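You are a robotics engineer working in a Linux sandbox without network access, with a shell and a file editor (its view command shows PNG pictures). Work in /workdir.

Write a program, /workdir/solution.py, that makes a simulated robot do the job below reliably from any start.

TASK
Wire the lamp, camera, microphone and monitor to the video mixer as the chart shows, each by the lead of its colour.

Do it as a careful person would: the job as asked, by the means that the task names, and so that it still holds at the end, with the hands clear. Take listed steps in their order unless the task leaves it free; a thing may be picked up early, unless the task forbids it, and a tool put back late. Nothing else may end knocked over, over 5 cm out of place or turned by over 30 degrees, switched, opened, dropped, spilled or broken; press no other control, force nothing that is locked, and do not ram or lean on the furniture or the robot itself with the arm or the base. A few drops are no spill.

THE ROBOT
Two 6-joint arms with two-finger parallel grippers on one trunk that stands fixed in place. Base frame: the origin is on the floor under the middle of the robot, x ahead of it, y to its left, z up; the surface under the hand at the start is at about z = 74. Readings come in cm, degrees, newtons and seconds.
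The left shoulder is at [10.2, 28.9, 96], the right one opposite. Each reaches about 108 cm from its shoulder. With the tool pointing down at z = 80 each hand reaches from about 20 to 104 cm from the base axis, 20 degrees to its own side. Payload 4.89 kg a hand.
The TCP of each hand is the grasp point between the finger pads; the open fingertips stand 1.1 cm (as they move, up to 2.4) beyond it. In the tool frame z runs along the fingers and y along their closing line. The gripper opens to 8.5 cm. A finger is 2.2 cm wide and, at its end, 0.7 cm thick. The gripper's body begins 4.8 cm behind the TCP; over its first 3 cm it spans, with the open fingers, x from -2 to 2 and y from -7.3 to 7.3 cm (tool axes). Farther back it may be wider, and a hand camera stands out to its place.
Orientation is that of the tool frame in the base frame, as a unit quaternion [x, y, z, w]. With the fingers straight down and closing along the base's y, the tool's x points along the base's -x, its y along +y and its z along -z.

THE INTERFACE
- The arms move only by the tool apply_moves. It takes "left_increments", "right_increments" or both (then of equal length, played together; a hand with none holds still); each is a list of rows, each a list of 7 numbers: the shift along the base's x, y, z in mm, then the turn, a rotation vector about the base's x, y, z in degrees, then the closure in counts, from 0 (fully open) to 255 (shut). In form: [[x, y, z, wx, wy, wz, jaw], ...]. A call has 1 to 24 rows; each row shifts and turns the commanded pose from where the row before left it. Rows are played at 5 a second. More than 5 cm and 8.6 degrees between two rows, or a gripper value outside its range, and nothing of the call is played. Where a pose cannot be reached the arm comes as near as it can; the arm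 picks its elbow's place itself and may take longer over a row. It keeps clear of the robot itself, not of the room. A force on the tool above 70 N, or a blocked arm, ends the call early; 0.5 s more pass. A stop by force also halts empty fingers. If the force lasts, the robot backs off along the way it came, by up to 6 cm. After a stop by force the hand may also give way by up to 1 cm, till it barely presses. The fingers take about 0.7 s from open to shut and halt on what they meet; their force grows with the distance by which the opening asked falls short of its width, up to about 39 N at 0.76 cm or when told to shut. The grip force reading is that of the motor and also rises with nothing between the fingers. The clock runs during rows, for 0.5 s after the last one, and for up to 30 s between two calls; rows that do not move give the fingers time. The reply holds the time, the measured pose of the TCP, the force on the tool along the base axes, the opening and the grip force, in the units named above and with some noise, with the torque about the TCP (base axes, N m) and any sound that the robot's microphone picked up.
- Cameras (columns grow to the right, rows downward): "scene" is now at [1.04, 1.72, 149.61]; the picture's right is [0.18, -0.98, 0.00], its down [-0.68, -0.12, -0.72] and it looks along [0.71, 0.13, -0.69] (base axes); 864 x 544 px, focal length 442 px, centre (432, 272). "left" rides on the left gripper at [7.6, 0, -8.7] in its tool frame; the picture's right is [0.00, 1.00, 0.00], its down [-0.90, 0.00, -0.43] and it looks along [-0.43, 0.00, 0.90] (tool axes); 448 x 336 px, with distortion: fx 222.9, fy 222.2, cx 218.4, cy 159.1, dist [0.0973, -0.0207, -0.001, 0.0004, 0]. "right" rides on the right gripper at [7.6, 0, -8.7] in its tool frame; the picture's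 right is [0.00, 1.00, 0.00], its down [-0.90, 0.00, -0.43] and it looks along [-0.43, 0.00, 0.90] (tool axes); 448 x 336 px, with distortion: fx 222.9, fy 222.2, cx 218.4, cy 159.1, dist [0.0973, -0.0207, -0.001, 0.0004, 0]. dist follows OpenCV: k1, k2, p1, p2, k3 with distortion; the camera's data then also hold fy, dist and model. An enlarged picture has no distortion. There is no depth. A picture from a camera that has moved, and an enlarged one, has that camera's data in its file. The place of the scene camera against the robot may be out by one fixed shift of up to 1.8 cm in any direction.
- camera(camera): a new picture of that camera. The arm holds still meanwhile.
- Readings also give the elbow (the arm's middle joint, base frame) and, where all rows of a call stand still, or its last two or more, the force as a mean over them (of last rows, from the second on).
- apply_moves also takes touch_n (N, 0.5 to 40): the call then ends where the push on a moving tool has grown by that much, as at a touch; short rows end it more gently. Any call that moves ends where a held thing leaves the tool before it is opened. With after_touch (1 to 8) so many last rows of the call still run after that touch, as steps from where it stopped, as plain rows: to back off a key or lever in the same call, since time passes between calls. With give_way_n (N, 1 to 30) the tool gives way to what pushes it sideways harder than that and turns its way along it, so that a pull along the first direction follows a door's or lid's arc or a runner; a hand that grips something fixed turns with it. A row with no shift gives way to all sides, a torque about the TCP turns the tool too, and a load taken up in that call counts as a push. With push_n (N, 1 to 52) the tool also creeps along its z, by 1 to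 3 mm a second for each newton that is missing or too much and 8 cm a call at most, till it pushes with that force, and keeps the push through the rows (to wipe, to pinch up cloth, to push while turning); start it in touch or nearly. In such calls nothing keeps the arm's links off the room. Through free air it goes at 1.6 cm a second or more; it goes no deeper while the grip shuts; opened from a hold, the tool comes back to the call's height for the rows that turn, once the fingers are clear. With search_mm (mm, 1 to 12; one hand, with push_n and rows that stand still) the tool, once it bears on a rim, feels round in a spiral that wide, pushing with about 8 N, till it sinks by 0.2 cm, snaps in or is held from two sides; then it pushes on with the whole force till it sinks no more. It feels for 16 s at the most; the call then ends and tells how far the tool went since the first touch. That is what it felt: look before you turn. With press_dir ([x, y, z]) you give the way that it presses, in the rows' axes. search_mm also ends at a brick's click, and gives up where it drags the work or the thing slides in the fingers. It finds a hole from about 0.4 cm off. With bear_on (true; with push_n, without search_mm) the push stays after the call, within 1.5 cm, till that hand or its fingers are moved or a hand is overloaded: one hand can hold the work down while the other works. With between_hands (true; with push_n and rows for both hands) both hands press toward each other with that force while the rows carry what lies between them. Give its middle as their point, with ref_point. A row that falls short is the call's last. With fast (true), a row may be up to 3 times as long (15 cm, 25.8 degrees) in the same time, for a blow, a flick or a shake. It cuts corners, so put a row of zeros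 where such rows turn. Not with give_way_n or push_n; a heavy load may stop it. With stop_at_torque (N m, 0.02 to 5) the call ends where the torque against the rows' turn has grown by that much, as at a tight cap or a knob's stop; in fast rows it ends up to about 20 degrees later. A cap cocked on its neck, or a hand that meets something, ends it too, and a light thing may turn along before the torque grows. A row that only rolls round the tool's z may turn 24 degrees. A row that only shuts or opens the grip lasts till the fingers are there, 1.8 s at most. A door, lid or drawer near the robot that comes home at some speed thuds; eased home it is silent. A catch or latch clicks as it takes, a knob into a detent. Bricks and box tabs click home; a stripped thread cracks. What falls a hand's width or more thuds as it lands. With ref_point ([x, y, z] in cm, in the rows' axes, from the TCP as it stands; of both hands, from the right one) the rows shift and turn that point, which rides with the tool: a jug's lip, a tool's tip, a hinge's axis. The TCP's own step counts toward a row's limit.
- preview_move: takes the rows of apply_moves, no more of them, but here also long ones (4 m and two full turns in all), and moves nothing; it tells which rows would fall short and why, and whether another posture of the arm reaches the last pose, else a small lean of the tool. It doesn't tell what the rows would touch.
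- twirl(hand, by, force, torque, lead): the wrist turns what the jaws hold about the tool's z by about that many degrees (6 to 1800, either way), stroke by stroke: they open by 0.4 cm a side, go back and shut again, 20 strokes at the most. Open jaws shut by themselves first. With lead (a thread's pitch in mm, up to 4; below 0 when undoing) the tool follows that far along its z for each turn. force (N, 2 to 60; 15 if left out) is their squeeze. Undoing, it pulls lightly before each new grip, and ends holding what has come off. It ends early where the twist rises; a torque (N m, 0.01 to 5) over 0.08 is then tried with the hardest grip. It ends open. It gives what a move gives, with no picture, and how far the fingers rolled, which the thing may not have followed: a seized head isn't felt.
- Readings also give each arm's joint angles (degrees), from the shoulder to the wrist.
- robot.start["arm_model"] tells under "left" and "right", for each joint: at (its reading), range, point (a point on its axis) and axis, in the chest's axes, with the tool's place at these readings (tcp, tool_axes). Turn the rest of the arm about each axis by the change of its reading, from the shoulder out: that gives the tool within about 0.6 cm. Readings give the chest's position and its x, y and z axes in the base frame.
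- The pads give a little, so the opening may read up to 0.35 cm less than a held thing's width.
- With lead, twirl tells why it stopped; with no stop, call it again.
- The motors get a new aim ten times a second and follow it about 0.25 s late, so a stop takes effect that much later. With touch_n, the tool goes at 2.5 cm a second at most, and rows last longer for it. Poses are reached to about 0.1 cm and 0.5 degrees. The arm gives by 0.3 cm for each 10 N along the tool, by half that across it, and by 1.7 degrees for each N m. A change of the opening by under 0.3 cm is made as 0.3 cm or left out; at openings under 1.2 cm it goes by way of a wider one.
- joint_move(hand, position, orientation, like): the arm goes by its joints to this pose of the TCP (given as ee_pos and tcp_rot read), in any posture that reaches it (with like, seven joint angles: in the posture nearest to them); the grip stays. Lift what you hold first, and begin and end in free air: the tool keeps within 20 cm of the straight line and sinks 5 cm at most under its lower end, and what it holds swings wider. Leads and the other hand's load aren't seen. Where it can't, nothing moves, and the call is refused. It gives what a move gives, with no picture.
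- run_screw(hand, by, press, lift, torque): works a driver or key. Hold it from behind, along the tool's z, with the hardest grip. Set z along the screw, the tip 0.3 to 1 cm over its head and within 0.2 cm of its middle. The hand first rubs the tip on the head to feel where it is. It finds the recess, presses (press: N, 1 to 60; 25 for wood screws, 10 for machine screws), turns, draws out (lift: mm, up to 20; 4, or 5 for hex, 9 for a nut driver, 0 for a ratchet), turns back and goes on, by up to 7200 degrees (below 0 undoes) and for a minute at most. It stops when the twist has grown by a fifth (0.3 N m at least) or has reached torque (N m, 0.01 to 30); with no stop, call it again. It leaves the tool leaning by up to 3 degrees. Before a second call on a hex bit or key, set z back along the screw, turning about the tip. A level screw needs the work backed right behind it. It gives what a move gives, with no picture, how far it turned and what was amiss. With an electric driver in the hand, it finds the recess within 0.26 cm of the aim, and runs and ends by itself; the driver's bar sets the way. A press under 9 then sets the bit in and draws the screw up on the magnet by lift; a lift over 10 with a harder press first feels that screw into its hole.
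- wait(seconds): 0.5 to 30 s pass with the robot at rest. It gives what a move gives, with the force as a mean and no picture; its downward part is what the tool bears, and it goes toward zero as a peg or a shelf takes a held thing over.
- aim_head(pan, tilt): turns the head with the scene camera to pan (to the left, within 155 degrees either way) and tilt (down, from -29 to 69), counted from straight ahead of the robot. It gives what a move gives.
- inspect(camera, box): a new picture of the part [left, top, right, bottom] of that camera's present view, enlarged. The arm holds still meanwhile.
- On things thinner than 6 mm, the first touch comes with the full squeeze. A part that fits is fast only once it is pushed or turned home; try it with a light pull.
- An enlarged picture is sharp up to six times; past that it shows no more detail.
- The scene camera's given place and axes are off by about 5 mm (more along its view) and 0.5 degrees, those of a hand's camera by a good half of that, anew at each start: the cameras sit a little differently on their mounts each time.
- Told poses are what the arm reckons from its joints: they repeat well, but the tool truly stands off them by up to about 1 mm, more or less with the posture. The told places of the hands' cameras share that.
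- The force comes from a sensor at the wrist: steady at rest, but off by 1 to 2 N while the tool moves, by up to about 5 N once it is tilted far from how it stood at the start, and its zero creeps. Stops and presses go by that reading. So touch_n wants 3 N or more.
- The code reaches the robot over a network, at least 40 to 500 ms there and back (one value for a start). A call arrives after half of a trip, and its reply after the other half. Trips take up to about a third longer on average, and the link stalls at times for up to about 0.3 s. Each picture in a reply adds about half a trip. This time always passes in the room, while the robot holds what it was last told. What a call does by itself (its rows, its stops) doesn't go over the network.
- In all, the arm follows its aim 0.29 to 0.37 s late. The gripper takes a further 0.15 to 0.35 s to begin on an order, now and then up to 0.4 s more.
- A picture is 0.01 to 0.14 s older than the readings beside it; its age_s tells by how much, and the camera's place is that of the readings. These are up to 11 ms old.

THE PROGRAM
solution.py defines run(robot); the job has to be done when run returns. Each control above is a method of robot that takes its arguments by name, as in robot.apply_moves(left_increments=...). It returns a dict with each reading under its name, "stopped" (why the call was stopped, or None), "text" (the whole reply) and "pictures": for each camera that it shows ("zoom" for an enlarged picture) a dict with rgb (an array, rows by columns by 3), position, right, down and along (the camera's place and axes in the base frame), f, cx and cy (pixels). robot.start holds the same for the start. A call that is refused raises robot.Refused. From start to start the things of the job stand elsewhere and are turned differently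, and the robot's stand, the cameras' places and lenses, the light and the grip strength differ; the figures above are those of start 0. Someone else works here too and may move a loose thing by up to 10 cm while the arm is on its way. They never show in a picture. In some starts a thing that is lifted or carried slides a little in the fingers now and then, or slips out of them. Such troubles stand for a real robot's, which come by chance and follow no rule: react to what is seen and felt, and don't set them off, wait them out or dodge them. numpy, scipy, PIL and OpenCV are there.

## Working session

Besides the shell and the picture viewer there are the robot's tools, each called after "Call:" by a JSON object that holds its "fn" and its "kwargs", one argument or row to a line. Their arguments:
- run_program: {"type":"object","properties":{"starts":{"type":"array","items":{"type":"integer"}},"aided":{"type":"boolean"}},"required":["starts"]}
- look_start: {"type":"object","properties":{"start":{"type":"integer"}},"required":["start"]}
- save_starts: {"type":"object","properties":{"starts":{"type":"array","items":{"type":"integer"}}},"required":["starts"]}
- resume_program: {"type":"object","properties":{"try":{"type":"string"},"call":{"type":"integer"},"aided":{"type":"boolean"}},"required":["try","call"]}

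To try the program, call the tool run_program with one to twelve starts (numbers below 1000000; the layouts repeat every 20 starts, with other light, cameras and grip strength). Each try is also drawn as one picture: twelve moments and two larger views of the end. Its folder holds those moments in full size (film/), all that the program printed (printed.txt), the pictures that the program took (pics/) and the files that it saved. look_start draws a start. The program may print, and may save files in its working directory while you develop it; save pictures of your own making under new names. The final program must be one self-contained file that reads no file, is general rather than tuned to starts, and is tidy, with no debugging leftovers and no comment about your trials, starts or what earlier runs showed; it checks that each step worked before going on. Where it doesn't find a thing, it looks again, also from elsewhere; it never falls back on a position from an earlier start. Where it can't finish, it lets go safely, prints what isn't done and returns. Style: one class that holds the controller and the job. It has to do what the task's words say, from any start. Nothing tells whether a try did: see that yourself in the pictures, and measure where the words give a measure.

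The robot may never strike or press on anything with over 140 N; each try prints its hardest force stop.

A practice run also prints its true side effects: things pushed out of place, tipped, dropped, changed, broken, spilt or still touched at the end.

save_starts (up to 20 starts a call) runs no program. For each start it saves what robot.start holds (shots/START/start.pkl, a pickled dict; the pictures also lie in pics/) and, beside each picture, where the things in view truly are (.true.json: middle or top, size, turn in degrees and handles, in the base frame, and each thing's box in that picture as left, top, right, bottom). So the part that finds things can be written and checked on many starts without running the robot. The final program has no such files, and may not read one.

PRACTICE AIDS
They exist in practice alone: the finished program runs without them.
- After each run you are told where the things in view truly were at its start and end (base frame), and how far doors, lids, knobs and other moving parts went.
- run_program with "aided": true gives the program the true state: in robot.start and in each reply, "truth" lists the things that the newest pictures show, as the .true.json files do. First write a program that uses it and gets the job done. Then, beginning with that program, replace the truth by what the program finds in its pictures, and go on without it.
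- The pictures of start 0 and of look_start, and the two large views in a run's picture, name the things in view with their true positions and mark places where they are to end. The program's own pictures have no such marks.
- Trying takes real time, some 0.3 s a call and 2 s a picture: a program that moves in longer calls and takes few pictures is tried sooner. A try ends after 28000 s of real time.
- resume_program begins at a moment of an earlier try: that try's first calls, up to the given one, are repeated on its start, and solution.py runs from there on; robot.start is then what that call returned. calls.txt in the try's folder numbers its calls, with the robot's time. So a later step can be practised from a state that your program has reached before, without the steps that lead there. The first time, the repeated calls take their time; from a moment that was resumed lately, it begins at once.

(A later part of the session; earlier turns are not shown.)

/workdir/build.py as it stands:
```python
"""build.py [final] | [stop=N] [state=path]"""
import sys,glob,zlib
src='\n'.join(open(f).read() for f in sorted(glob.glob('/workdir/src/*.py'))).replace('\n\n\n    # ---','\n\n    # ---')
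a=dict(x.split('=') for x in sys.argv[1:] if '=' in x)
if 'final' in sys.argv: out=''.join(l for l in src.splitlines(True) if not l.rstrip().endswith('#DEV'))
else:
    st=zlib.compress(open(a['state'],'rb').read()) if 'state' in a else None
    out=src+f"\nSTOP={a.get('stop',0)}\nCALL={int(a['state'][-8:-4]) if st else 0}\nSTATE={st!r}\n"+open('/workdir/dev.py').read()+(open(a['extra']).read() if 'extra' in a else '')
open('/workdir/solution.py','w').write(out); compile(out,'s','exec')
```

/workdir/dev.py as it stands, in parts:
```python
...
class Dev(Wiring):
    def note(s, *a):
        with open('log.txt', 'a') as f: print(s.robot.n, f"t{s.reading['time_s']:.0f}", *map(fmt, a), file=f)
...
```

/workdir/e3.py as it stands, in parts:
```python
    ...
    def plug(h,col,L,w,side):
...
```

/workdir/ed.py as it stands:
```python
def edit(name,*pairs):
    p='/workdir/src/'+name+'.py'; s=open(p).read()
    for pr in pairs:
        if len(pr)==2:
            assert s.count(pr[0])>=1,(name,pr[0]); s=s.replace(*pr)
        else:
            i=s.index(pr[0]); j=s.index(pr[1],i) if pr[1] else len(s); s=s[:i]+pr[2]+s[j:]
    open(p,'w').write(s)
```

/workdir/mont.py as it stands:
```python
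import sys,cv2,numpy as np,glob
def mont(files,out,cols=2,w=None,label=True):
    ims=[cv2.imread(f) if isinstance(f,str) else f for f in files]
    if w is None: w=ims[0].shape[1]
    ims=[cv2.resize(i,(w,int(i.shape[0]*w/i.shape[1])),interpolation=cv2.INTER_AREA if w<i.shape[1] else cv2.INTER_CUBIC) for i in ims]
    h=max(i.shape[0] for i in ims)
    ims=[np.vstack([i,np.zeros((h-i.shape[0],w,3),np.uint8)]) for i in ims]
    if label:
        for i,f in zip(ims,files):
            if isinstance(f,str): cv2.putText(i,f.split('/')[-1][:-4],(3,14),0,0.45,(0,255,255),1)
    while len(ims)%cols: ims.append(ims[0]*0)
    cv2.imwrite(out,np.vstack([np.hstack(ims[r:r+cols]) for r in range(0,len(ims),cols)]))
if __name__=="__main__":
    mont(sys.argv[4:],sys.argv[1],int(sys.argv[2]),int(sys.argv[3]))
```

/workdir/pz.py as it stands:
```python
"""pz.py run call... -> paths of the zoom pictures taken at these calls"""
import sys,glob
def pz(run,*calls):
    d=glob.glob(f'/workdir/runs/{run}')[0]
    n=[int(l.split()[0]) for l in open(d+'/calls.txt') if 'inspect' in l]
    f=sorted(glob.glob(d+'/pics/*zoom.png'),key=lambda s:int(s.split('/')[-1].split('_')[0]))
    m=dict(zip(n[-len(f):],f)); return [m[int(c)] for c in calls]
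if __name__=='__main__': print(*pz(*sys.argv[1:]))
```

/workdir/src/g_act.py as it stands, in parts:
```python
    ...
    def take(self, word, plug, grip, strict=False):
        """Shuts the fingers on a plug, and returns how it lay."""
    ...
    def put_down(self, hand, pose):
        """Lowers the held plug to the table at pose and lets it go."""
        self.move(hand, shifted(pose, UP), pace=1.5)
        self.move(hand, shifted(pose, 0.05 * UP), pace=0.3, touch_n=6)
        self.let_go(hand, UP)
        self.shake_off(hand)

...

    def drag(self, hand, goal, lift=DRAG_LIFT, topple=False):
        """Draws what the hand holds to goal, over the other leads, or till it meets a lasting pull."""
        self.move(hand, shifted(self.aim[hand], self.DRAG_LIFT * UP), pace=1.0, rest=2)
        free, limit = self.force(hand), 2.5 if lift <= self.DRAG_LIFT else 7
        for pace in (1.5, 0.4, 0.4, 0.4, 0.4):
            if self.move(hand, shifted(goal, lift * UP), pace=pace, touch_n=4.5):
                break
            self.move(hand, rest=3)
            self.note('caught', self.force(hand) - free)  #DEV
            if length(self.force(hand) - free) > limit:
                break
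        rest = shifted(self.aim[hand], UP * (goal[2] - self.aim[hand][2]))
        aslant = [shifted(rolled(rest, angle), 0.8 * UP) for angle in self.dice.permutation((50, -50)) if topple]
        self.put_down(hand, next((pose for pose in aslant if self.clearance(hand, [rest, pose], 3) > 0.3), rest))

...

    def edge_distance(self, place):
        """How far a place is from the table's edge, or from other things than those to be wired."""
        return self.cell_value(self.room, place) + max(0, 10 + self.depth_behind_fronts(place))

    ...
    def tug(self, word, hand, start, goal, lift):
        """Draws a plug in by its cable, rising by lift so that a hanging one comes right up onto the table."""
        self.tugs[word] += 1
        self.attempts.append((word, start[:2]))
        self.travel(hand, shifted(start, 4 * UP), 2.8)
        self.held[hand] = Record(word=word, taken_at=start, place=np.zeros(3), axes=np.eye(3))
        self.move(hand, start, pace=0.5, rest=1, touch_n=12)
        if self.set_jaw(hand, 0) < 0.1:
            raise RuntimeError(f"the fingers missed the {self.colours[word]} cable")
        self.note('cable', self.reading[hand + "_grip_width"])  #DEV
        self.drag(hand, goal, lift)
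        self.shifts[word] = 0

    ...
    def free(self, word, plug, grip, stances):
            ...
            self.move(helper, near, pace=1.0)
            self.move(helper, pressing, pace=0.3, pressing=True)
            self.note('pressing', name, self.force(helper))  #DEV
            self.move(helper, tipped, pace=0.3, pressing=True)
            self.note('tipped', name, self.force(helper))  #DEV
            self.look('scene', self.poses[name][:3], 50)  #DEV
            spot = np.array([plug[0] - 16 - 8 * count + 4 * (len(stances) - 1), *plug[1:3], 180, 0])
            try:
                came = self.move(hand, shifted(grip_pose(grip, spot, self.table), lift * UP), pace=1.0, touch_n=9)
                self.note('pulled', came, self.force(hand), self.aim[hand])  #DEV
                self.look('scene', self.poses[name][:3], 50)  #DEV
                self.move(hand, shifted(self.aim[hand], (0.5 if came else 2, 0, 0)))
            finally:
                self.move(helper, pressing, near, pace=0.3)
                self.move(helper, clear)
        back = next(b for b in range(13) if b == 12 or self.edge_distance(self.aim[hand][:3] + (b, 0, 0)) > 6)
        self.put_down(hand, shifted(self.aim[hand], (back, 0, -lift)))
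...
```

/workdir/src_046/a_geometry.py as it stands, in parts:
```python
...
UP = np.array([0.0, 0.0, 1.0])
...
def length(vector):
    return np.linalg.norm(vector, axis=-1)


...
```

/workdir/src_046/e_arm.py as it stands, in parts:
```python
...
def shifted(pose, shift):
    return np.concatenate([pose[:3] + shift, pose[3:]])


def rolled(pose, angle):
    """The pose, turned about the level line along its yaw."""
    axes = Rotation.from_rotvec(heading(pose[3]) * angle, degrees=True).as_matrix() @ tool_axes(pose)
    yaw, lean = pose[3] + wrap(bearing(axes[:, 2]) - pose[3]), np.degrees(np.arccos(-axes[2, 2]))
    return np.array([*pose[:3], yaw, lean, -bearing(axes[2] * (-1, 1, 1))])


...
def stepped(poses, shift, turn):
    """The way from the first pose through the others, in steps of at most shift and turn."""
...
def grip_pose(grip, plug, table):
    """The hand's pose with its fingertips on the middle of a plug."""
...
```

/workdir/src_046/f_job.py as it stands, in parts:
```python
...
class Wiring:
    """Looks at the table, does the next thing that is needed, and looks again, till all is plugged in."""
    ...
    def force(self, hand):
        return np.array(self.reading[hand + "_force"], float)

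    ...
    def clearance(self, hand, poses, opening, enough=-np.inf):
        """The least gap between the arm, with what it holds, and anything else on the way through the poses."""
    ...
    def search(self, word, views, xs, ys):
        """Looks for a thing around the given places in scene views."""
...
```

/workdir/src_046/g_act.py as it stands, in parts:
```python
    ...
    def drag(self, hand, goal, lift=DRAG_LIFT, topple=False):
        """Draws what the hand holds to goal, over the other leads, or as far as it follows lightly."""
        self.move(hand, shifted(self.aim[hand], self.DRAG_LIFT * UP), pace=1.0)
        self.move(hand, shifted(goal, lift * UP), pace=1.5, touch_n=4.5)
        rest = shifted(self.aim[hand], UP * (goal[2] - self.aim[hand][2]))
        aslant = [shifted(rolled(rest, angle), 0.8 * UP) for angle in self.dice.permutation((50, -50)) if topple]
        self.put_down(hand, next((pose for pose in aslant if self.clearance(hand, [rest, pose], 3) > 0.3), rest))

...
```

View /workdir/my/a.png

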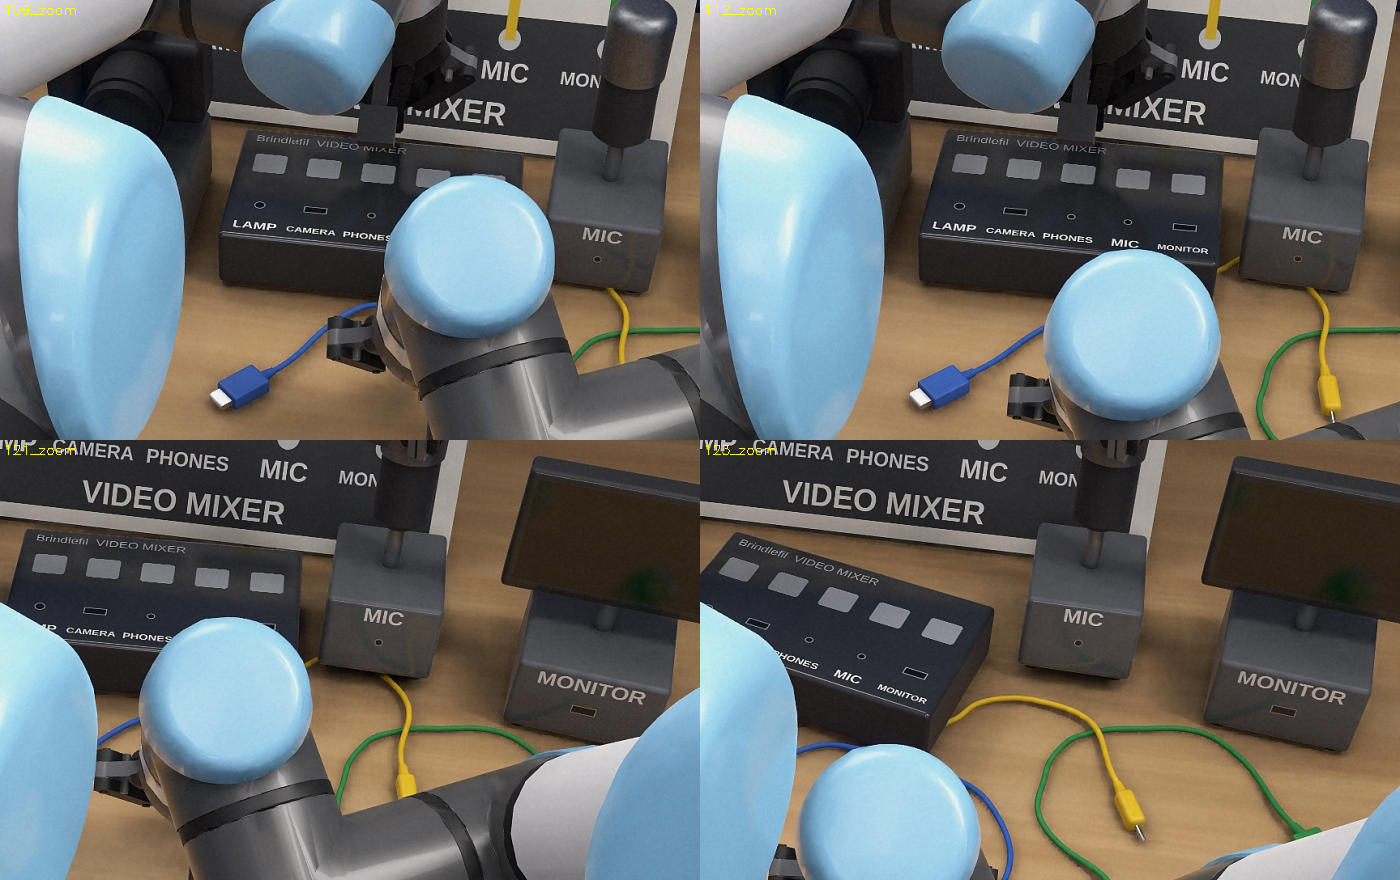

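```bash
cd /workdir && ls runs/046_start455/state* | head -4; cat > x_pull.py <<'EOF'

_move = Wiring.move
def move(self, hand, *poses, **k):
    if k.get('touch_n') != 9: return _move(self, hand, *poses, **k)
    self.pulls = getattr(self, 'pulls', 0) + 1
    _move(self, hand, rest=3); free = self.force(hand); out = []
    for pose in stepped([self.aim[hand], *poses], 0.5, 7):
        _move(self, hand, pose, pace=0.5)
        f = length(self.force(hand) - free); out.append(f'{pose[0]:.1f}:{f:.1f}')
        if f > 7: break
    self.note('PULL', *out)
    return f <= 7
Wiring.move = move
EOF
python build.py state=runs/046_start455/state_0063.pkl extra=x_pull.py stop=100; grep -h "as was asked" runs/04[46]*/moves.txt | wc -l
```

```text
runs/046_start455/state_0032.pkl
runs/046_start455/state_0063.pkl
runs/046_start455/state_0108.pkl
runs/046_start455/state_0145.pkl
22
```

Call:
{"fn": "resume_program", "kwargs": {
  "try": "046_start455",
  "call": 63
}}

```text
start 455: the program ran to its end; ended at 280 s after 93 calls; force stops 0; side effects: none; picture: runs/048_start455/film.png
truly, at the start (base frame, cm): red lead middle [79.8, 37.7, 74.3]; red plug middle [73.1, 48.2, 74.6], turned -113.0 degrees; red plug middle [67.6, 35.3, 74.6], turned -113.0 degrees; blue lead middle [78.4, 5.6, 74.3]; blue plug middle [72.5, 16.5, 74.6], turned -117.0 degrees; blue plug middle [66.2, 4.0, 74.6], turned -117.0 degrees; yellow lead middle [85.0, -0.4, 74.3]; yellow plug middle [75.7, -8.8, 74.7], turned -81.0 degrees; yellow plug middle [73.7, 5.0, 74.6], turned -82.0 degrees; green lead middle [77.9, -10.9, 74.3]; green plug middle [73.2, -22.3, 74.6], turned -57.0 degrees; green plug middle [65.5, -10.6, 74.6], turned -57.0 degrees; video lamp middle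 [88.8, 41.9, 84.3], turned -89.0 degrees; video camera middle [89.1, 28.6, 82.1], turned -90.0 degrees; field monitor middle [89.2, -21.0, 83.0], turned -98.0 degrees
truly, at the end (base frame, cm): red lead middle [79.8, 37.7, 74.3]; red plug middle [73.1, 48.2, 74.6], turned -113.0 degrees; red plug middle [67.6, 35.3, 74.6], turned -113.0 degrees; blue lead middle [70.8, 3.7, 75.2]; blue plug middle [71.5, 17.1, 74.6], turned -155.0 degrees; blue plug middle [58.9, 6.9, 74.6], turned -146.0 degrees; yellow lead middle [75.3, 0.3, 75.5]; yellow plug middle [75.5, -9.5, 74.7], turned -28.0 degrees; yellow plug middle [60.2, 5.3, 75.7], turned -55.0 degrees; green lead middle [77.9, -10.9, 74.3]; green plug middle [73.2, -22.3, 74.6], turned -57.0 degrees; green plug middle [65.5, -10.6, 74.6], turned -57.0 degrees
Not plugged in: LAMP lead at the device, LAMP lead at the mixer, CAMERA lead at the device, CAMERA lead at the mixer, MIC lead at the device, MIC lead at the mixer, MONITOR lead at the device, MONITOR lead at the mixer
```

```bash
cd /workdir && grep -h "PULL\|STEP" runs/048_start455/log.txt; cat > t48.py <<'EOF'
import glob
for d in sorted(glob.glob('runs/0[34]*/')):
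    try: L=open(d+'log.txt').read().splitlines(); M=open(d+'moves.txt').read().splitlines()
    except: continue
    steps=[(int(l.split()[0]),l.split()[3],l.split()[4]) for l in L if ' STEP ' in l]
    for m in M:
        if 'as was asked' in m:
            n=int(m.split()[0]); s=[x for x in steps if x[0]<=n]
            if s and s[-1][1]=='shift': print(d[5:-1],s[-1],m[:125])
EOF
python t48.py
```

```text
68 t140 STEP free MIC [73.7 5.05 74.81 187.91 0] <right True -35 0.20 0 0> ((MIXER, 0, 20), (MIC, -20, 20))
106 t209 PULL 72.0:0.5 71.5:1.1 71.0:1.2 70.5:0.6 70.0:0.9 69.5:0.1 69.0:0.3 68.6:0.7 68.1:0.6 67.6:0.7 67.1:1.7 66.6:1.6 66.1:2.3 65.7:1.8 65.2:3.3 64.7:6.5 64.2:7.1
144 t256 PULL 65.7:0.7 65.2:1.3 64.7:1.1 64.2:1.7 63.7:1.8 63.2:1.0 62.7:1.5 62.2:1.2 61.7:1.2 61.2:1.8 60.8:0.7 60.3:1.2 59.8:0.9 59.3:1.0 58.8:0.9 58.3:1.5 57.8:0.6 57.3:1.1 56.8:1.6 56.3:0.9 55.8:0.8 55.3:1.6 54.8:1.2 54.3:1.3 53.8:0.7 53.3:1.6 52.8:1.5 52.3:1.2
030_start381 (450, 'shift', 'CAMERA') 461 l [56 27.3 77 0 0 0] dev [0.05 0.06 -0.01] [-0.2 -0.1 -0.1] F [0 -1 0] stops so far: 1, the hardest at 70 N stopped in ro
031_start384 (333, 'shift', 'MIC') 344 l [68.4 22.3 78.6 -28.2 35 0] dev [-0.08 0.03 -0.19] [-0.2 0.3 -0.2] F [-2 -1 1] heard: pop stopped in row 1 (left hand):
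031_start384 (351, 'shift', 'CAMERA') 362 l [68 26 79 28.9 20 0] dev [0.04 0.04 0.1] [0.1 -0.1 0.1] F [-0 -1 -0] heard: pop stopped in row 6 (left hand): the force
031_start384 (378, 'shift', 'CAMERA') 391 l [56.7 21.7 77.1 -20 0 0] dev [0.05 0 0.02] [-0.2 0.2 0.1] F [-1 0 2] stopped in row 4 (left hand): the force on the too
031_start384 (396, 'shift', 'CAMERA') 409 l [55.1 26.9 77.1 -80 0 0] dev [0.07 0.08 -0] [-0.2 0.1 -0] F [-0 -0 2] stopped in row 4 (left hand): the force on the to
031_start384 (569, 'shift', 'CAMERA') 582 l [56 40.1 77.7 -80 0 0] dev [0.01 0 0.01] [-0.3 -0 -0] F [-1 -0 1] stopped in row 4 (left hand): the force on the tool c
031_start386 (296, 'shift', 'LAMP') 307 l [65.4 33.8 78.8 -62.9 0 0] dev [-0.03 -0.04 -0.06] [-0.2 0.3 1] F [-1 0 -0] heard: pop stopped in row 2 (left hand): th
031_start386 (296, 'shift', 'LAMP') 309 l [65.4 33.8 77.9 -62.9 0 0] dev [0.13 0.01 -0.02] [0.2 0.1 0.2] F [-2 0 4] stopped in row 4 (left hand): the force on th
031_start386 (369, 'shift', 'LAMP') 380 l [64.5 35.1 78.9 -68.2 7 0] dev [0.13 0.05 0.08] [-0 -0.7 0.6] F [2 -0 0] stops so far: 1, the hardest at 70 N stopped i
031_start388 (381, 'shift', 'CAMERA') 392 l [63 21 78.6 -42.3 -20 0] dev [0.03 -0.02 0.04] [0.3 -0 0.9] F [3 1 1] hardest press of base, trunk or arm so far: 82 N 
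031_start392 (224, 'shift', 'LAMP') 237 l [56.9 48 77.3 0 0 0] dev [-0.02 0.06 0.01] [0.2 0.1 0.2] F [0 0 0] stopped in row 4 (left hand): the force on the tool 
031_start392 (413, 'shift', 'CAMERA') 424 l [62.5 24.5 79 24.6 20 0] dev [-0.02 0.01 0.01] [0.2 -0.3 0.8] F [2 2 1] stopped in row 7 (left hand): the force on the 
031_start394 (192, 'shift', 'MIC') 198 r [67.4 -0 77.6 -60.5 3.7 0] dev [0.03 -0.02 -0.02] [0.2 0 -0] F [-1 -0 2] stopped in row 6 (right hand): the force on th
031_start394 (329, 'shift', 'MONITOR') 342 r [55 -11.8 77.1 -80 0 0] dev [0.04 -0.01 -0] [-0.2 0.3 -0.3] F [0 -1 2] stopped in row 4 (right hand): the force on the 
038_start404 (76, 'shift', 'MIC') 82 l [63.7 15.3 77.6 1.9 0 0] dev [-0.02 -0 -0.02] [-0.2 -0 0.2] F [1 -0 1] stopped in row 6 (left hand): the force on the to
038_start404 (121, 'shift', 'CAMERA') 127 l [63.7 17.9 77.6 -27.9 0 0] dev [0.09 -0.06 -0.01] [-0.3 -0.2 -0.3] F [0 -0 1] stopped in row 6 (left hand): the force o
038_start404 (136, 'shift', 'MIC') 142 l [63.5 15.5 77.6 -2.4 0 0] dev [0.01 -0.04 0.02] [0.1 -0.2 0.2] F [0 -0 1] stopped in row 6 (left hand): the force on th
038_start404 (151, 'shift', 'MIC') 157 l [63 15 77.6 1.6 0 0] dev [-0.06 -0.02 0.01] [-0.2 -0.1 0.4] F [0 -0 1] stopped in row 6 (left hand): the force on the t
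038_start404 (166, 'shift', 'CAMERA') 172 l [63.6 17.5 77.5 -26.8 0 0] dev [0 0.03 0.02] [0.1 -0 -0.1] F [0 0 1] stopped in row 6 (left hand): the force on the too
038_start404 (181, 'shift', 'MIC') 187 l [63 15.4 77.6 -3.2 0 0] dev [-0 0.01 0.02] [0.3 -0.4 -0.2] F [0 0 2] stopped in row 6 (left hand): the force on the too
038_start404 (196, 'shift', 'CAMERA') 202 l [63.6 17.2 77.6 -27.7 0 0] dev [0.02 -0.04 -0.01] [0.3 0.4 -0.1] F [1 0 2] stopped in row 6 (left hand): the force on t
038_start404 (279, 'shift', 'MIC') 285 l [62.8 15.4 77.6 -2.5 0 0] dev [0 -0.05 -0.01] [-0.1 0 0.3] F [-0 -0 1] stopped in row 6 (left hand): the force on the t
038_start411 (278, 'shift', 'MIC') 284 r [58.1 -24.8 77.6 -64.1 0 0] dev [-0.03 -0.03 0.01] [0.2 0.1 0.2] F [-0 -0 2] stopped in row 6 (right hand): the force o
038_start415 (161, 'shift', 'MIC') 174 r [65.7 -23 76.8 60 0 0] dev [0.01 0.03 0.02] [-0.2 0.1 -0.3] F [1 -0 1] stopped in row 4 (right hand): the force on the 
038_start417 (375, 'shift', 'CAMERA') 389 r [68.5 9.1 77.2 -80 0 0] dev [-0.06 0 -0.01] [0.2 -0.1 0.2] F [-2 -0 2] stopped in row 4 (right hand): the force on the 
038_start417 (405, 'shift', 'CAMERA') 418 l [67.6 16.8 77 -80 0 0] dev [-0.02 -0.01 0.02] [-0.2 0.1 0.1] F [1 -1 2] stopped in row 4 (left hand): the force on the 
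038_start417 (500, 'shift', 'CAMERA') 513 l [72.4 38.4 77.4 -80 -35 0] dev [0.07 -0.04 0.02] [0.1 -0 0.1] F [0 -2 2] stopped in row 4 (left hand): the force on the
038_start418 (119, 'shift', 'CAMERA') 125 l [58.3 10.6 77.5 10 0 0] dev [0.1 -0.07 0.01] [0.1 -0.1 0] F [1 1 4] stopped in row 6 (left hand): the force on the tool
043_start404 (108, 'shift', 'MIC') 121 r [55.3 -19.1 76.7 60 0 0] dev [-0.03 -0.02 0.01] [0.2 -0.1 -0.3] F [0 0 0] stopped in row 4 (right hand): the force on t
044_start420 (302, 'shift', 'LAMP') 315 l [70.2 29.5 77.9 -100 0 0] dev [0.16 -0.14 0.5] [-0.3 -0.1 -0.1] F [0 -0 0] stopped in row 2 (left hand): the force on t
044_start420 (408, 'shift', 'LAMP') 421 l [64.6 31.1 77.3 -20 0 0] dev [-0.02 -0.03 0.02] [-0.1 -0.1 0.1] F [0 -1 2] stopped in row 4 (left hand): the force on t
044_start425 (459, 'shift', 'CAMERA') 472 l [61.7 7.1 77.1 0 0 0] dev [0.06 -0.04 0.02] [0 0 -0.1] F [-0 -1 1] stopped in row 4 (left hand): the force on the tool 
046_start444 (80, 'shift', 'CAMERA') 93 l [62.7 28.3 77 -115 0 0] dev [-0.07 -0.04 0.01] [0.1 -0.1 0.1] F [0 -1 1] stopped in row 4 (left hand): the force on the 
046_start451 (395, 'shift', 'MIC') 408 r [62.7 -1.7 76.7 -20 0 0] dev [0.01 0 0.01] [0.1 -0.1 -0] F [-0 0 -0] stopped in row 4 (right hand): the force on the to
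046_start455 (307, 'shift', 'MONITOR') 320 r [60.2 -12.4 77.3 20 0 0] dev [-0.03 0.02 -0.01] [0.1 0 0] F [-0 0 1] stopped in row 4 (right hand): the force on the to
046_start459 (379, 'shift', 'MIC') 392 l [61.6 8 77.4 20 0 0] dev [-0.07 0.04 0] [0.1 0.4 0.1] F [0 0 1] stopped in row 4 (left hand): the force on the tool cha
```

```bash
cd /workdir && sed -i "s/^    _move(self, hand, rest=3); free/    if self.pulls == 1: _move(self, hand, np.array([67.11, 4.92, *self.aim[hand][2:]]), pace=0.5); return False\n&/" x_pull.py && python build.py state=runs/046_start455/state_0063.pkl extra=x_pull.py stop=100
```

```text
(no output)
```

Call:
{"fn": "resume_program", "kwargs": {
  "try": "046_start455",
  "call": 63
}}

```text
start 455: the program ran to its end; ended at 236 s after 52 calls; force stops 0; side effects: none; picture: runs/049_start455/film.png
truly, at the start (base frame, cm): red lead middle [79.8, 37.7, 74.3]; red plug middle [73.1, 48.2, 74.6], turned -113.0 degrees; red plug middle [67.6, 35.3, 74.6], turned -113.0 degrees; blue lead middle [78.4, 5.6, 74.3]; blue plug middle [72.5, 16.5, 74.6], turned -117.0 degrees; blue plug middle [66.2, 4.0, 74.6], turned -117.0 degrees; yellow lead middle [85.0, -0.4, 74.3]; yellow plug middle [75.7, -8.8, 74.7], turned -81.0 degrees; yellow plug middle [73.7, 5.0, 74.6], turned -82.0 degrees; green lead middle [77.9, -10.9, 74.3]; green plug middle [73.2, -22.3, 74.6], turned -57.0 degrees; green plug middle [65.5, -10.6, 74.6], turned -57.0 degrees; video lamp middle [88.8, 41.9, 84.3], turned -89.0 degrees; video camera middle [89.1, 28.6, 82.1], turned -90.0 degrees; field monitor middle [89.2, -21.0, 83.0], turned -98.0 degrees
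truly, at the end (base frame, cm): red lead middle [79.8, 37.7, 74.3]; red plug middle [73.1, 48.2, 74.6], turned -113.0 degrees; red plug middle [67.6, 35.3, 74.6], turned -113.0 degrees; blue lead middle [74.1, 3.8, 74.4]; blue plug middle [72.1, 16.6, 74.6], turned -137.0 degrees; blue plug middle [60.6, 3.8, 74.6], turned -120.0 degrees; yellow lead middle [82.3, -0.7, 74.3]; yellow plug middle [75.6, -9.0, 74.7], turned -86.0 degrees; yellow plug middle [68.7, 5.3, 74.6], turned -85.0 degrees; green lead middle [77.9, -10.9, 74.3]; green plug middle [73.2, -22.3, 74.6], turned -57.0 degrees; green plug middle [65.5, -10.6, 74.6], turned -57.0 degrees
Not plugged in: LAMP lead at the device, LAMP lead at the mixer, CAMERA lead at the device, CAMERA lead at the mixer, MIC lead at the device, MIC lead at the mixer, MONITOR lead at the device, MONITOR lead at the mixer
```

```bash
cd /workdir && grep -h "PULL\|STEP" runs/049_start455/log.txt; python mont.py my/a.png 2 600 $(ls runs/048_start455/pics/*zoom.png | tail -3 | head -2) $(ls runs/049_start455/pics/*zoom.png | tail -3 | head -2)
```

```text
68 t140 STEP free MIC [73.7 5.06 74.81 187.92 0] <right True -35 0.20 0 0> ((MIXER, 0, 20), (MIC, -20, 20))
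104 t214 PULL 68.6:2.5 68.1:5.3 67.6:5.3 67.1:6.2 66.6:7.3
```

View /workdir/my/a.png

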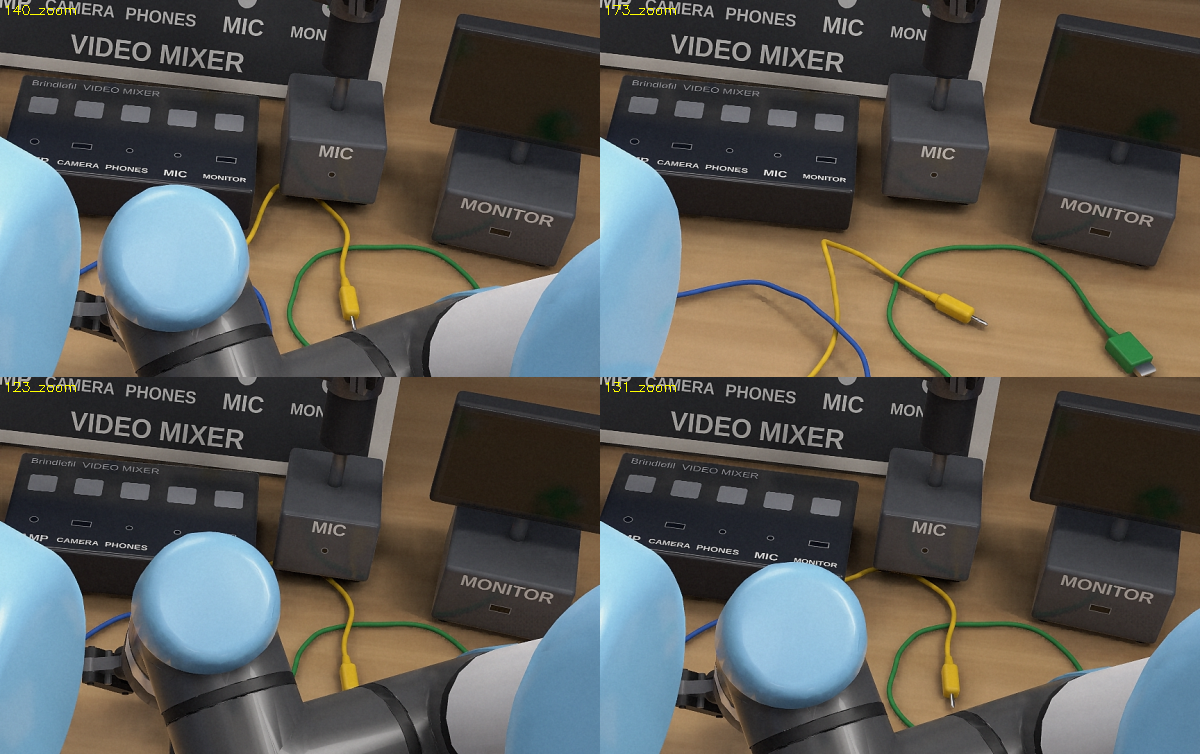

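```bash
cd /workdir && python - <<'EOF'
from ed import edit
edit('g_act',
('    def drag(self, hand, goal','    def edge_distance','''    def pull(self, hand, goal):
        """Takes a held lead toward goal bit by bit; False if it gets taut or begins to drag something along."""
        self.move(hand, rest=3)
        free, strains = self.force(hand), [0.0]
        for pose in stepped([self.aim[hand], goal], 0.7, 7):
            self.move(hand, pose, pace=0.4)
            strains.append(length(self.force(hand) - free))
            if strains[-1] > 7 or min(strains[-2:]) > 3.8:
                self.note('strains', np.array(strains).round(1))  #DEV
                return False
        self.note('strain', max(strains))  #DEV
        return True

    def lower(self, hand, height, topple=False):
        """Puts what the hand holds down where it is, aslant if it is to topple."""
        rest = shifted(self.aim[hand], UP * (height - self.aim[hand][2]))
        aslant = [shifted(rolled(rest, angle), 0.8 * UP) for angle in self.dice.permutation((50, -50)) if topple]
        self.put_down(hand, next((pose for pose in aslant if self.clearance(hand, [rest, pose], 3) > 0.3), rest))

    def shift(self, word, plug, grip, goal):
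        """Drags a plug elsewhere, as far as it follows lightly; a flat one on its edge is laid on its face."""
        hand = grip.hand
        self.shifts[word] += 1
        self.take(word, plug, grip)
        self.move(hand, shifted(self.aim[hand], self.DRAG_LIFT * UP), pace=1.0)
        self.move(hand, shifted(goal, self.DRAG_LIFT * UP), pace=1.5, touch_n=4.5)
        self.lower(hand, goal[2], topple=self.held[hand].width < self.things[word].plug.width - 0.3)

'''),
('''        self.drag(hand, goal, lift)
''','''        self.move(hand, shifted(self.aim[hand], self.DRAG_LIFT * UP), pace=1.0)
        self.pull(hand, shifted(goal, lift * UP))
        self.lower(hand, goal[2])
'''),
('came = self.move(hand, shifted(grip_pose(grip, spot, self.table), lift * UP), pace=1.0, touch_n=9)','came = self.pull(hand, shifted(grip_pose(grip, spot, self.table), lift * UP))'))
EOF
grep -n "def edge_distance" -B3 -A2 src/g_act.py; grep -n "def stepped" -A12 src/*.py; cat > t49.py <<'EOF'
import glob,re
n=0
for f in sorted(glob.glob('runs/0[34]*/log.txt')):
    L=open(f).read().splitlines(); cur=None
    for l in L+[' STEP x']:
        w=l.split()
        if ' STEP ' in l:
            if cur and 'x' in cur: print(cur)
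            cur=None
            if 'STEP connect' in l: cur=f[5:8]+'_'+f[14:-8]+' '+w[0]+' '+w[4][:3]+w[5][0]+' '+re.search('<(.)',l).group(1); n+=1
        elif cur and w[2]=='held': cur+=' w'+w[3]
        elif cur and w[2]=='slide': cur+=' sl'+w[3][1:]+','+w[5]
        elif cur and w[2]=='try': cur+=f' |{float(w[3]):g},{w[4]}'+(f',t{float(w[5]):g}' if len(w)>5 and float(w[5]) else '')
        elif cur and w[2]=='miss':
            t=[x for x in w if ':' in x]; cur+=' x'+t[-1].replace('0.','.')
        elif cur and w[2]=='snap': cur+=' OK'
print(n)
EOF
python t49.py | sort -k3,3 | cut -c1-210
```

```text
426-        self.move(hand, shifted(goal, self.DRAG_LIFT * UP), pace=1.5, touch_n=4.5)
427-        self.lower(hand, goal[2], topple=self.held[hand].width < self.things[word].plug.width - 0.3)
428-
429:    def edge_distance(self, place):
430-        """How far a place is from the table's edge, or from other things than those to be wired."""
431-        return self.cell_value(self.room, place) + max(0, 10 + self.depth_behind_fronts(place))
src/e_arm.py:42:def stepped(poses, shift, turn):
src/e_arm.py-43-    """The way from the first pose through the others, in steps of at most shift and turn."""
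src/e_arm.py-44-    for a, b in zip(poses, poses[1:]):
src/e_arm.py-45-        yaw, lean, spin = (b - a)[3:]
src/e_arm.py-46-        swing = abs(yaw + spin) + abs(spin) * np.radians(max(abs(a[4]), abs(b[4])))
src/e_arm.py-47-        count = max(1, int(np.ceil(max(length((b - a)[:3]) / shift, np.hypot(swing, lean) / turn))))
src/e_arm.py-48-        yield from (a + (b - a) * (k + 1) / count for k in range(count))
src/e_arm.py-49-
src/e_arm.py-50-
src/e_arm.py-51-@lru_cache(maxsize=None)
src/e_arm.py-52-def hand_balls(opening):
src/e_arm.py-53-    """Balls (x, y, z, radius) in the tool frame that cover the hand; the first four are the fingertips."""
src/e_arm.py-54-    half = opening / 2
411
030_381 203 CAMF l w2.11 sl-0.01,-0.01 |0,0 x.09:15 |0,2 x.06:15 |0,-2 x1.40:13
030_381 399 CAMF l w2.21 sl-0.06,-0.08 |0,0 x.29:12 |0,2 x.29:13 |0,-2 x.09:13 |0,4 x.08:13 |0,-4 x.06:13 |1.6,0 x.08:13 |-1.6,0 x.09:13 |0,6 x.04:12 |0,-6 x.07:12
046_447 195 CAMF l w2.09 sl0.03,0.04 |0,0 x1.37:22
030_381 736 CAMT l w2.11 sl-0.02,-0 |0,0 x.07:13 |0,2 x.05:8 |0,-2 x.06:9 |0,4 x.05:8 |0,-4 x.08:12 |1.6,0 x.04:9 |-1.6,0 x.08:10 |0,6 x.31:11 |0,-6 x.06:9
031_384 509 CAMT l w2.40 sl-0.04,0 |0,0 x.08:11 |0,2 x.07:11 |0,-2 x.06:8 |0,4 x.09:11 |0,-4 x.09:12 |1.6,0 x.08:11 |-1.6,0 x.09:12 |0,6 x.09:9 |0,-6 x.06:12
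038_406 532 CAMT l w2.09 sl0.03,-0 |0,0 x.13:10 |0,2 x.11:11 |0,-2 OK
038_412 367 CAMT l w2.12 sl-0.05,0 |0,0 x.05:10 |0,2 x.05:8 |0,-2 x.05:11 |0,4 x.06:10 |0,-4 x.08:10 |1.6,0 x.04:11 |-1.6,0 x.06:13 |0,6 x.25:10 |0,-6 x.08:10
044_420 479 CAMT l w2.08 sl-0.01,0 |0,0 x.19:8 |0,2 x.02:9 |0,-2 x-.06:10 |0,4 x.00:10 |0,-4 x-.08:10 |1.6,0 x-.07:8 |-1.6,0 OK
044_425 480 CAMT l w2.08 sl-0.02,-0 |0,0 x.06:9 |0,2 OK
046_447 546 CAMT l w2.17 sl-0.01,0 |0,0 x.05:11 |0,2 x.29:12 |0,-2 x.05:8 |0,4 x.32:14 |0,-4 x.06:12 |1.6,0 x.04:10 |-1.6,0 x.07:11 |0,6 x.05:9 |0,-6 x.03:9
046_447 672 CAMT l w2.39 sl-0.02,0 |0,0 x.04:11 |0,2 x.05:9 |0,-2 x.05:10 |0,4 x.04:9 |0,-4 x.03:11 |1.6,0 x.04:10 |-1.6,0 x.03:10 |0,6 x.04:11 |0,-6 x.05:10
046_447 795 CAMT r w2.39 sl0.02,-0 |0,0 x.15:10 |0,2 x.05:10 |0,-2 x.07:11 |0,4 x.04:10 |0,-4 x.02:10 |1.6,0 x.17:8 |-1.6,0 OK
046_458 303 CAMT l w2.07 sl0,-0 |0,0 x.11:8 |0,2 x.25:9 |0,-2 x.04:9 |0,4 x.03:10 |0,-4 x.06:9 |1.6,0 OK
031_389 32 LAMF l w1.20 sl0.01,0.01 |0,0 x2.10:13
031_392 126 LAMF l w1.21 sl0.01,0.01 |0,0 x2.13:13
044_420 323 LAMT l w1.20 sl-0.01,0 |0,0 x.42:16 |0,2 x.42:14 |0,-2 x.36:10 |0,4 x.41:13 |0,-4 x.35:10 |1.6,0 x.38:11 |-1.6,0 x.39:10 |0,6 x.38:9 |0,-6 x1.42:21
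044_425 344 LAMT l w1.21 sl0.12,0 |0,0 x.11:11 |0,2 x.13:11 |0,-2 x.14:11 |0,4 OK
031_386 92 MICF l w1.20 sl-0,-0 |0,0 x2.50:11
031_394 65 MICF r w1.19 sl0.01,0.01 |0,0 x2.69:11
038_418 158 MICF l w1.19 sl-0.32,-0.34 |0,0 x1.89:13
038_418 247 MICF r w1.19 sl-0.01,-0.02 |0,0 x1.82:15
046_459 103 MICF r w1.20 sl0.03,0.05 |0,0 x1.90:13
030_381 634 MICT r w1.19 sl-0.03,0 |0,0 x.13:11 |0,2 x.03:8 |0,-2 OK
031_383 293 MICT r w1.20 sl-0.04,0 |0,0 x.83:29 |0,0,t5 x.61:28 |0,0,t-5 x.13:11 |0,2 x.02:8 |0,-2 x.85:27 |0,-2,t-5 OK
031_388 345 MICT r w1.19 sl-0.04,0 |0,0 x.03:9 |0,2 x.03:10 |0,-2 OK
031_389 312 MICT r w1.20 sl0.07,-0.01 |0,0 x.04:8 |0,2 OK
031_396 237 MICT l w1.21 sl-0.01,0 |0,0 x1.30:28 |0,0,t5 x.82:29 |0,0,t-5 x.13:10 |0,2 x.05:8 |0,-2 OK |0,-2,t-5 OK
038_411 371 MICT r w1.20 sl0.01,-0 |0,0 x.00:9 |0,2 OK
038_415 421 MICT l w1.20 sl-0.03,0 |0,0 OK |0,0,t5 x.89:27 |0,0,t-5 x1.34:27 |0,0,t10 x.71:28 |0,2 x.15:8 |0,-2 x.13:10 |0,4 x.12:10 |0,-4 x.12:10 |1.6,0 OK
038_418 465 MICT r w1.19 sl-0.03,-0 |0,0 x.11:11 |0,2 x-.00:11 |0,-2 OK
044_436 291 MICT r w1.21 sl-0.04,0 |0,0 x.01:9 |0,2 OK
046_444 520 MICT r w1.21 sl-0.02,-0 |0,0 x.20:9 |0,2 x.09:14 |0,-2 OK
046_446 433 MICT l w1.21 sl-0.03,0 |0,0 x.16:10 |0,2 x.03:8 |0,-2 OK
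046_455 494 MICT l w1.22 sl0.03,0 |0,0 x.07:8 |0,2 OK
046_457 290 MICT r w1.20 sl-0.01,0 |0,0 x.02:9 |0,2 x.01:10 |0,-2 OK
031_394 264 MONF r w2.17 sl0,0 |0,0 x.18:9 |0,2 x1.41:14
038_415 211 MONF r w2.08 sl-0,-0 |0,0 x.19:11 |0,2 x.22:18 |0,-2 OK
038_418 63 MONF r w2.11 sl-0.07,-0.1 |0,0 x-.03:16 |0,2 x-.03:16 |0,-2 OK
044_420 113 MONF r w2.08 sl0.01,0.02 |0,0 x.17:10 |0,2 OK
044_425 106 MONF r w2.08 sl0.01,0.01 |0,0 x1.42:20
044_425 311 MONF r w2.08 sl-0,-0.01 |0,0 x.19:9 |0,2 OK
046_447 114 MONF r w2.09 sl-0.04,-0.05 |0,0 x.43:17 |0,2 x.16:10 |0,-2 x.42:17 |0,4 x.14:11 |0,-4 x.18:10 |1.6,0 x1.32:22
046_447 286 MONF r w2.09 sl-0.07,-0.11 |0,0 x.30:12 |0,2 x.05:12 |0,-2 x.29:18 |0,4 x.06:17 |0,-4 x.07:13 |1.6,0 x.12:10 |-1.6,0 x.08:13 |0,6 x.09:13 |0,-6 x.07:13
046_448 100 MONF r w2.07 sl0.02,0.03 |0,0 x.26:17 |0,2 x.01:12 |0,-2 x.25:14 |0,4 x.02:15 |0,-4 x.06:15 |1.6,0 x.01:16 |-1.6,0 x.26:12 |0,6 x.02:16 |0,-6 x-.01:15
046_454 194 MONF r w2.08 sl-0.09,-0.14 |0,0 x.19:10 |0,2 x.16:11 |0,-2 x1.25:15
031_386 257 MONT r w2.08 sl-0,0 |0,0 x-.00:8 |0,2 OK
031_388 282 MONT r w2.06 sl-0.01,0 |0,0 x.09:10 |0,2 x.07:11 |0,-2 OK
031_389 204 MONT r w2.13 sl-0.01,0 |0,0 x.16:10 |0,2 x.16:10 |0,-2 OK
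044_422 261 MONT r w2.11 sl-0.03,0 |0,0 x.15:8 |0,2 x.06:9 |0,-2 OK
044_425 389 MONT r w2.08 sl0.03,-0 |0,0 x.18:10 |0,2 x-.07:12 |0,-2 OK
046_454 352 MONT r w2.08 sl0.32,-0.01 |0,0 x-.03:10 |0,2 OK
046_455 386 MONT r w2.09 sl-0.02,-0 |0,0 x.42:9 |0,2 x.19:11 |0,-2 OK
046_457 164 MONT r w2.08 sl-0,0 |0,0 x.11:10 |0,2 x.12:11 |0,-2 OK
```

```bash
cd /workdir && awk '$1>=356 && $1<=456' runs/046_start444/log.txt | grep "options [a-z]\|lead MON\|pick" | cut -c1-200; R=runs/046_start444; python mont.py my/a.png 3 520 $R/sv_0356.jpg $R/sv_0420.jpg $R/sv_0434.jpg $(python pz.py 046_start444 $(awk '$1>=356 && $1<=368 && /inspect/ {print $1}' $R/calls.txt | sed -n '3,4p'))  runs/046_start447/sv_0546.jpg runs/046_start447/sv_0631.jpg runs/046_start447/sv_0672.jpg runs/046_start447/sv_0795.jpg
```

```text
356 t613 lead MONITOR ([67.5 -6.45 74.67 195.98 0]) ((3, True)) ()
356 t613 options cMON:13.5 cMON:14.0 sMON:15.2 tMON:25.5
364 t631 pick MONITOR <right True 34 0.15 0 0> [0.02 -0 0 0.03 0] propped [0.01 0 -0.18 -0.04 0.6] 0.12 0.48
368 t636 lead MONITOR ([67.5 -6.46 74.67 195.99 0]) ((3, True)) ()
368 t636 options cMON:14.0 cMON:14.4 sMON:16.7 tMON:25.6
376 t654 pick MONITOR <right True 34 0.15 0 0> [0.02 0.01 0 0.12 0] propped [0 0 -0.23 -0.09 0.48] 0.12 0.48
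380 t659 lead MONITOR ([67.5 -6.46 74.67 196.09 0]) ((3, True)) ()
380 t659 options cMON:19.8 cMON:19.8 sMON:20.3 tMON:25.7
388 t677 pick MONITOR <right True 34 0.15 0 0> [0.02 0.03 0 -0.04 0] propped [0 -0 -0.12 -0.03 0.28] 0.12 0.48
392 t682 lead MONITOR ([67.5 -6.46 74.67 196 0]) ((3, True)) ()
392 t682 options cMON:23.8 cMON:24.3 sMON:24.1 tMON:25.9
400 t700 pick MONITOR <right True 34 0.15 0 0> [0.01 0 0 0.03 0] propped [0.01 -0 -0.18 0.09 0.62] 0.12 0.48
404 t705 lead MONITOR ([67.49 -6.46 74.67 196.01 0]) ((3, True)) ()
404 t705 options cMON:28.6 cMON:32.6 sMON:25.3 tMON:25.9
408 t716 pick MONITOR <left True 0 0.55 35 0> [0.05 0.04 0 -0.19 0] propped [0.1 0.11 -0.27 -0.29 -0.09] 0.12 0.42
420 t732 lead MONITOR ([66.74 -6.49 74.67 219.83 0]) ((3, True)) ()
420 t732 options cMON:34.2 cMON:36.2 sMON:34.3 tMON:25.9
434 t758 lead MONITOR ([66.45 -8.48 74.67 155.46 0]) ((5, False)) ()
434 t758 options sMON:17.2 tMON:26.5
438 t768 pick MONITOR <right True 0 0.20 0 0> [0.1 -0.04 0 -0.01 0] propped [0.03 -0.01 -0.12 0.12 -0.89] 0.00 0.55
454 t792 lead MONITOR ([55.43 -8.52 74.67 179.87 0]) ((None, False)) ()
454 t792 options cMON:6.5 cMON:2.3 sMON:10.7 tMON:27.4
```

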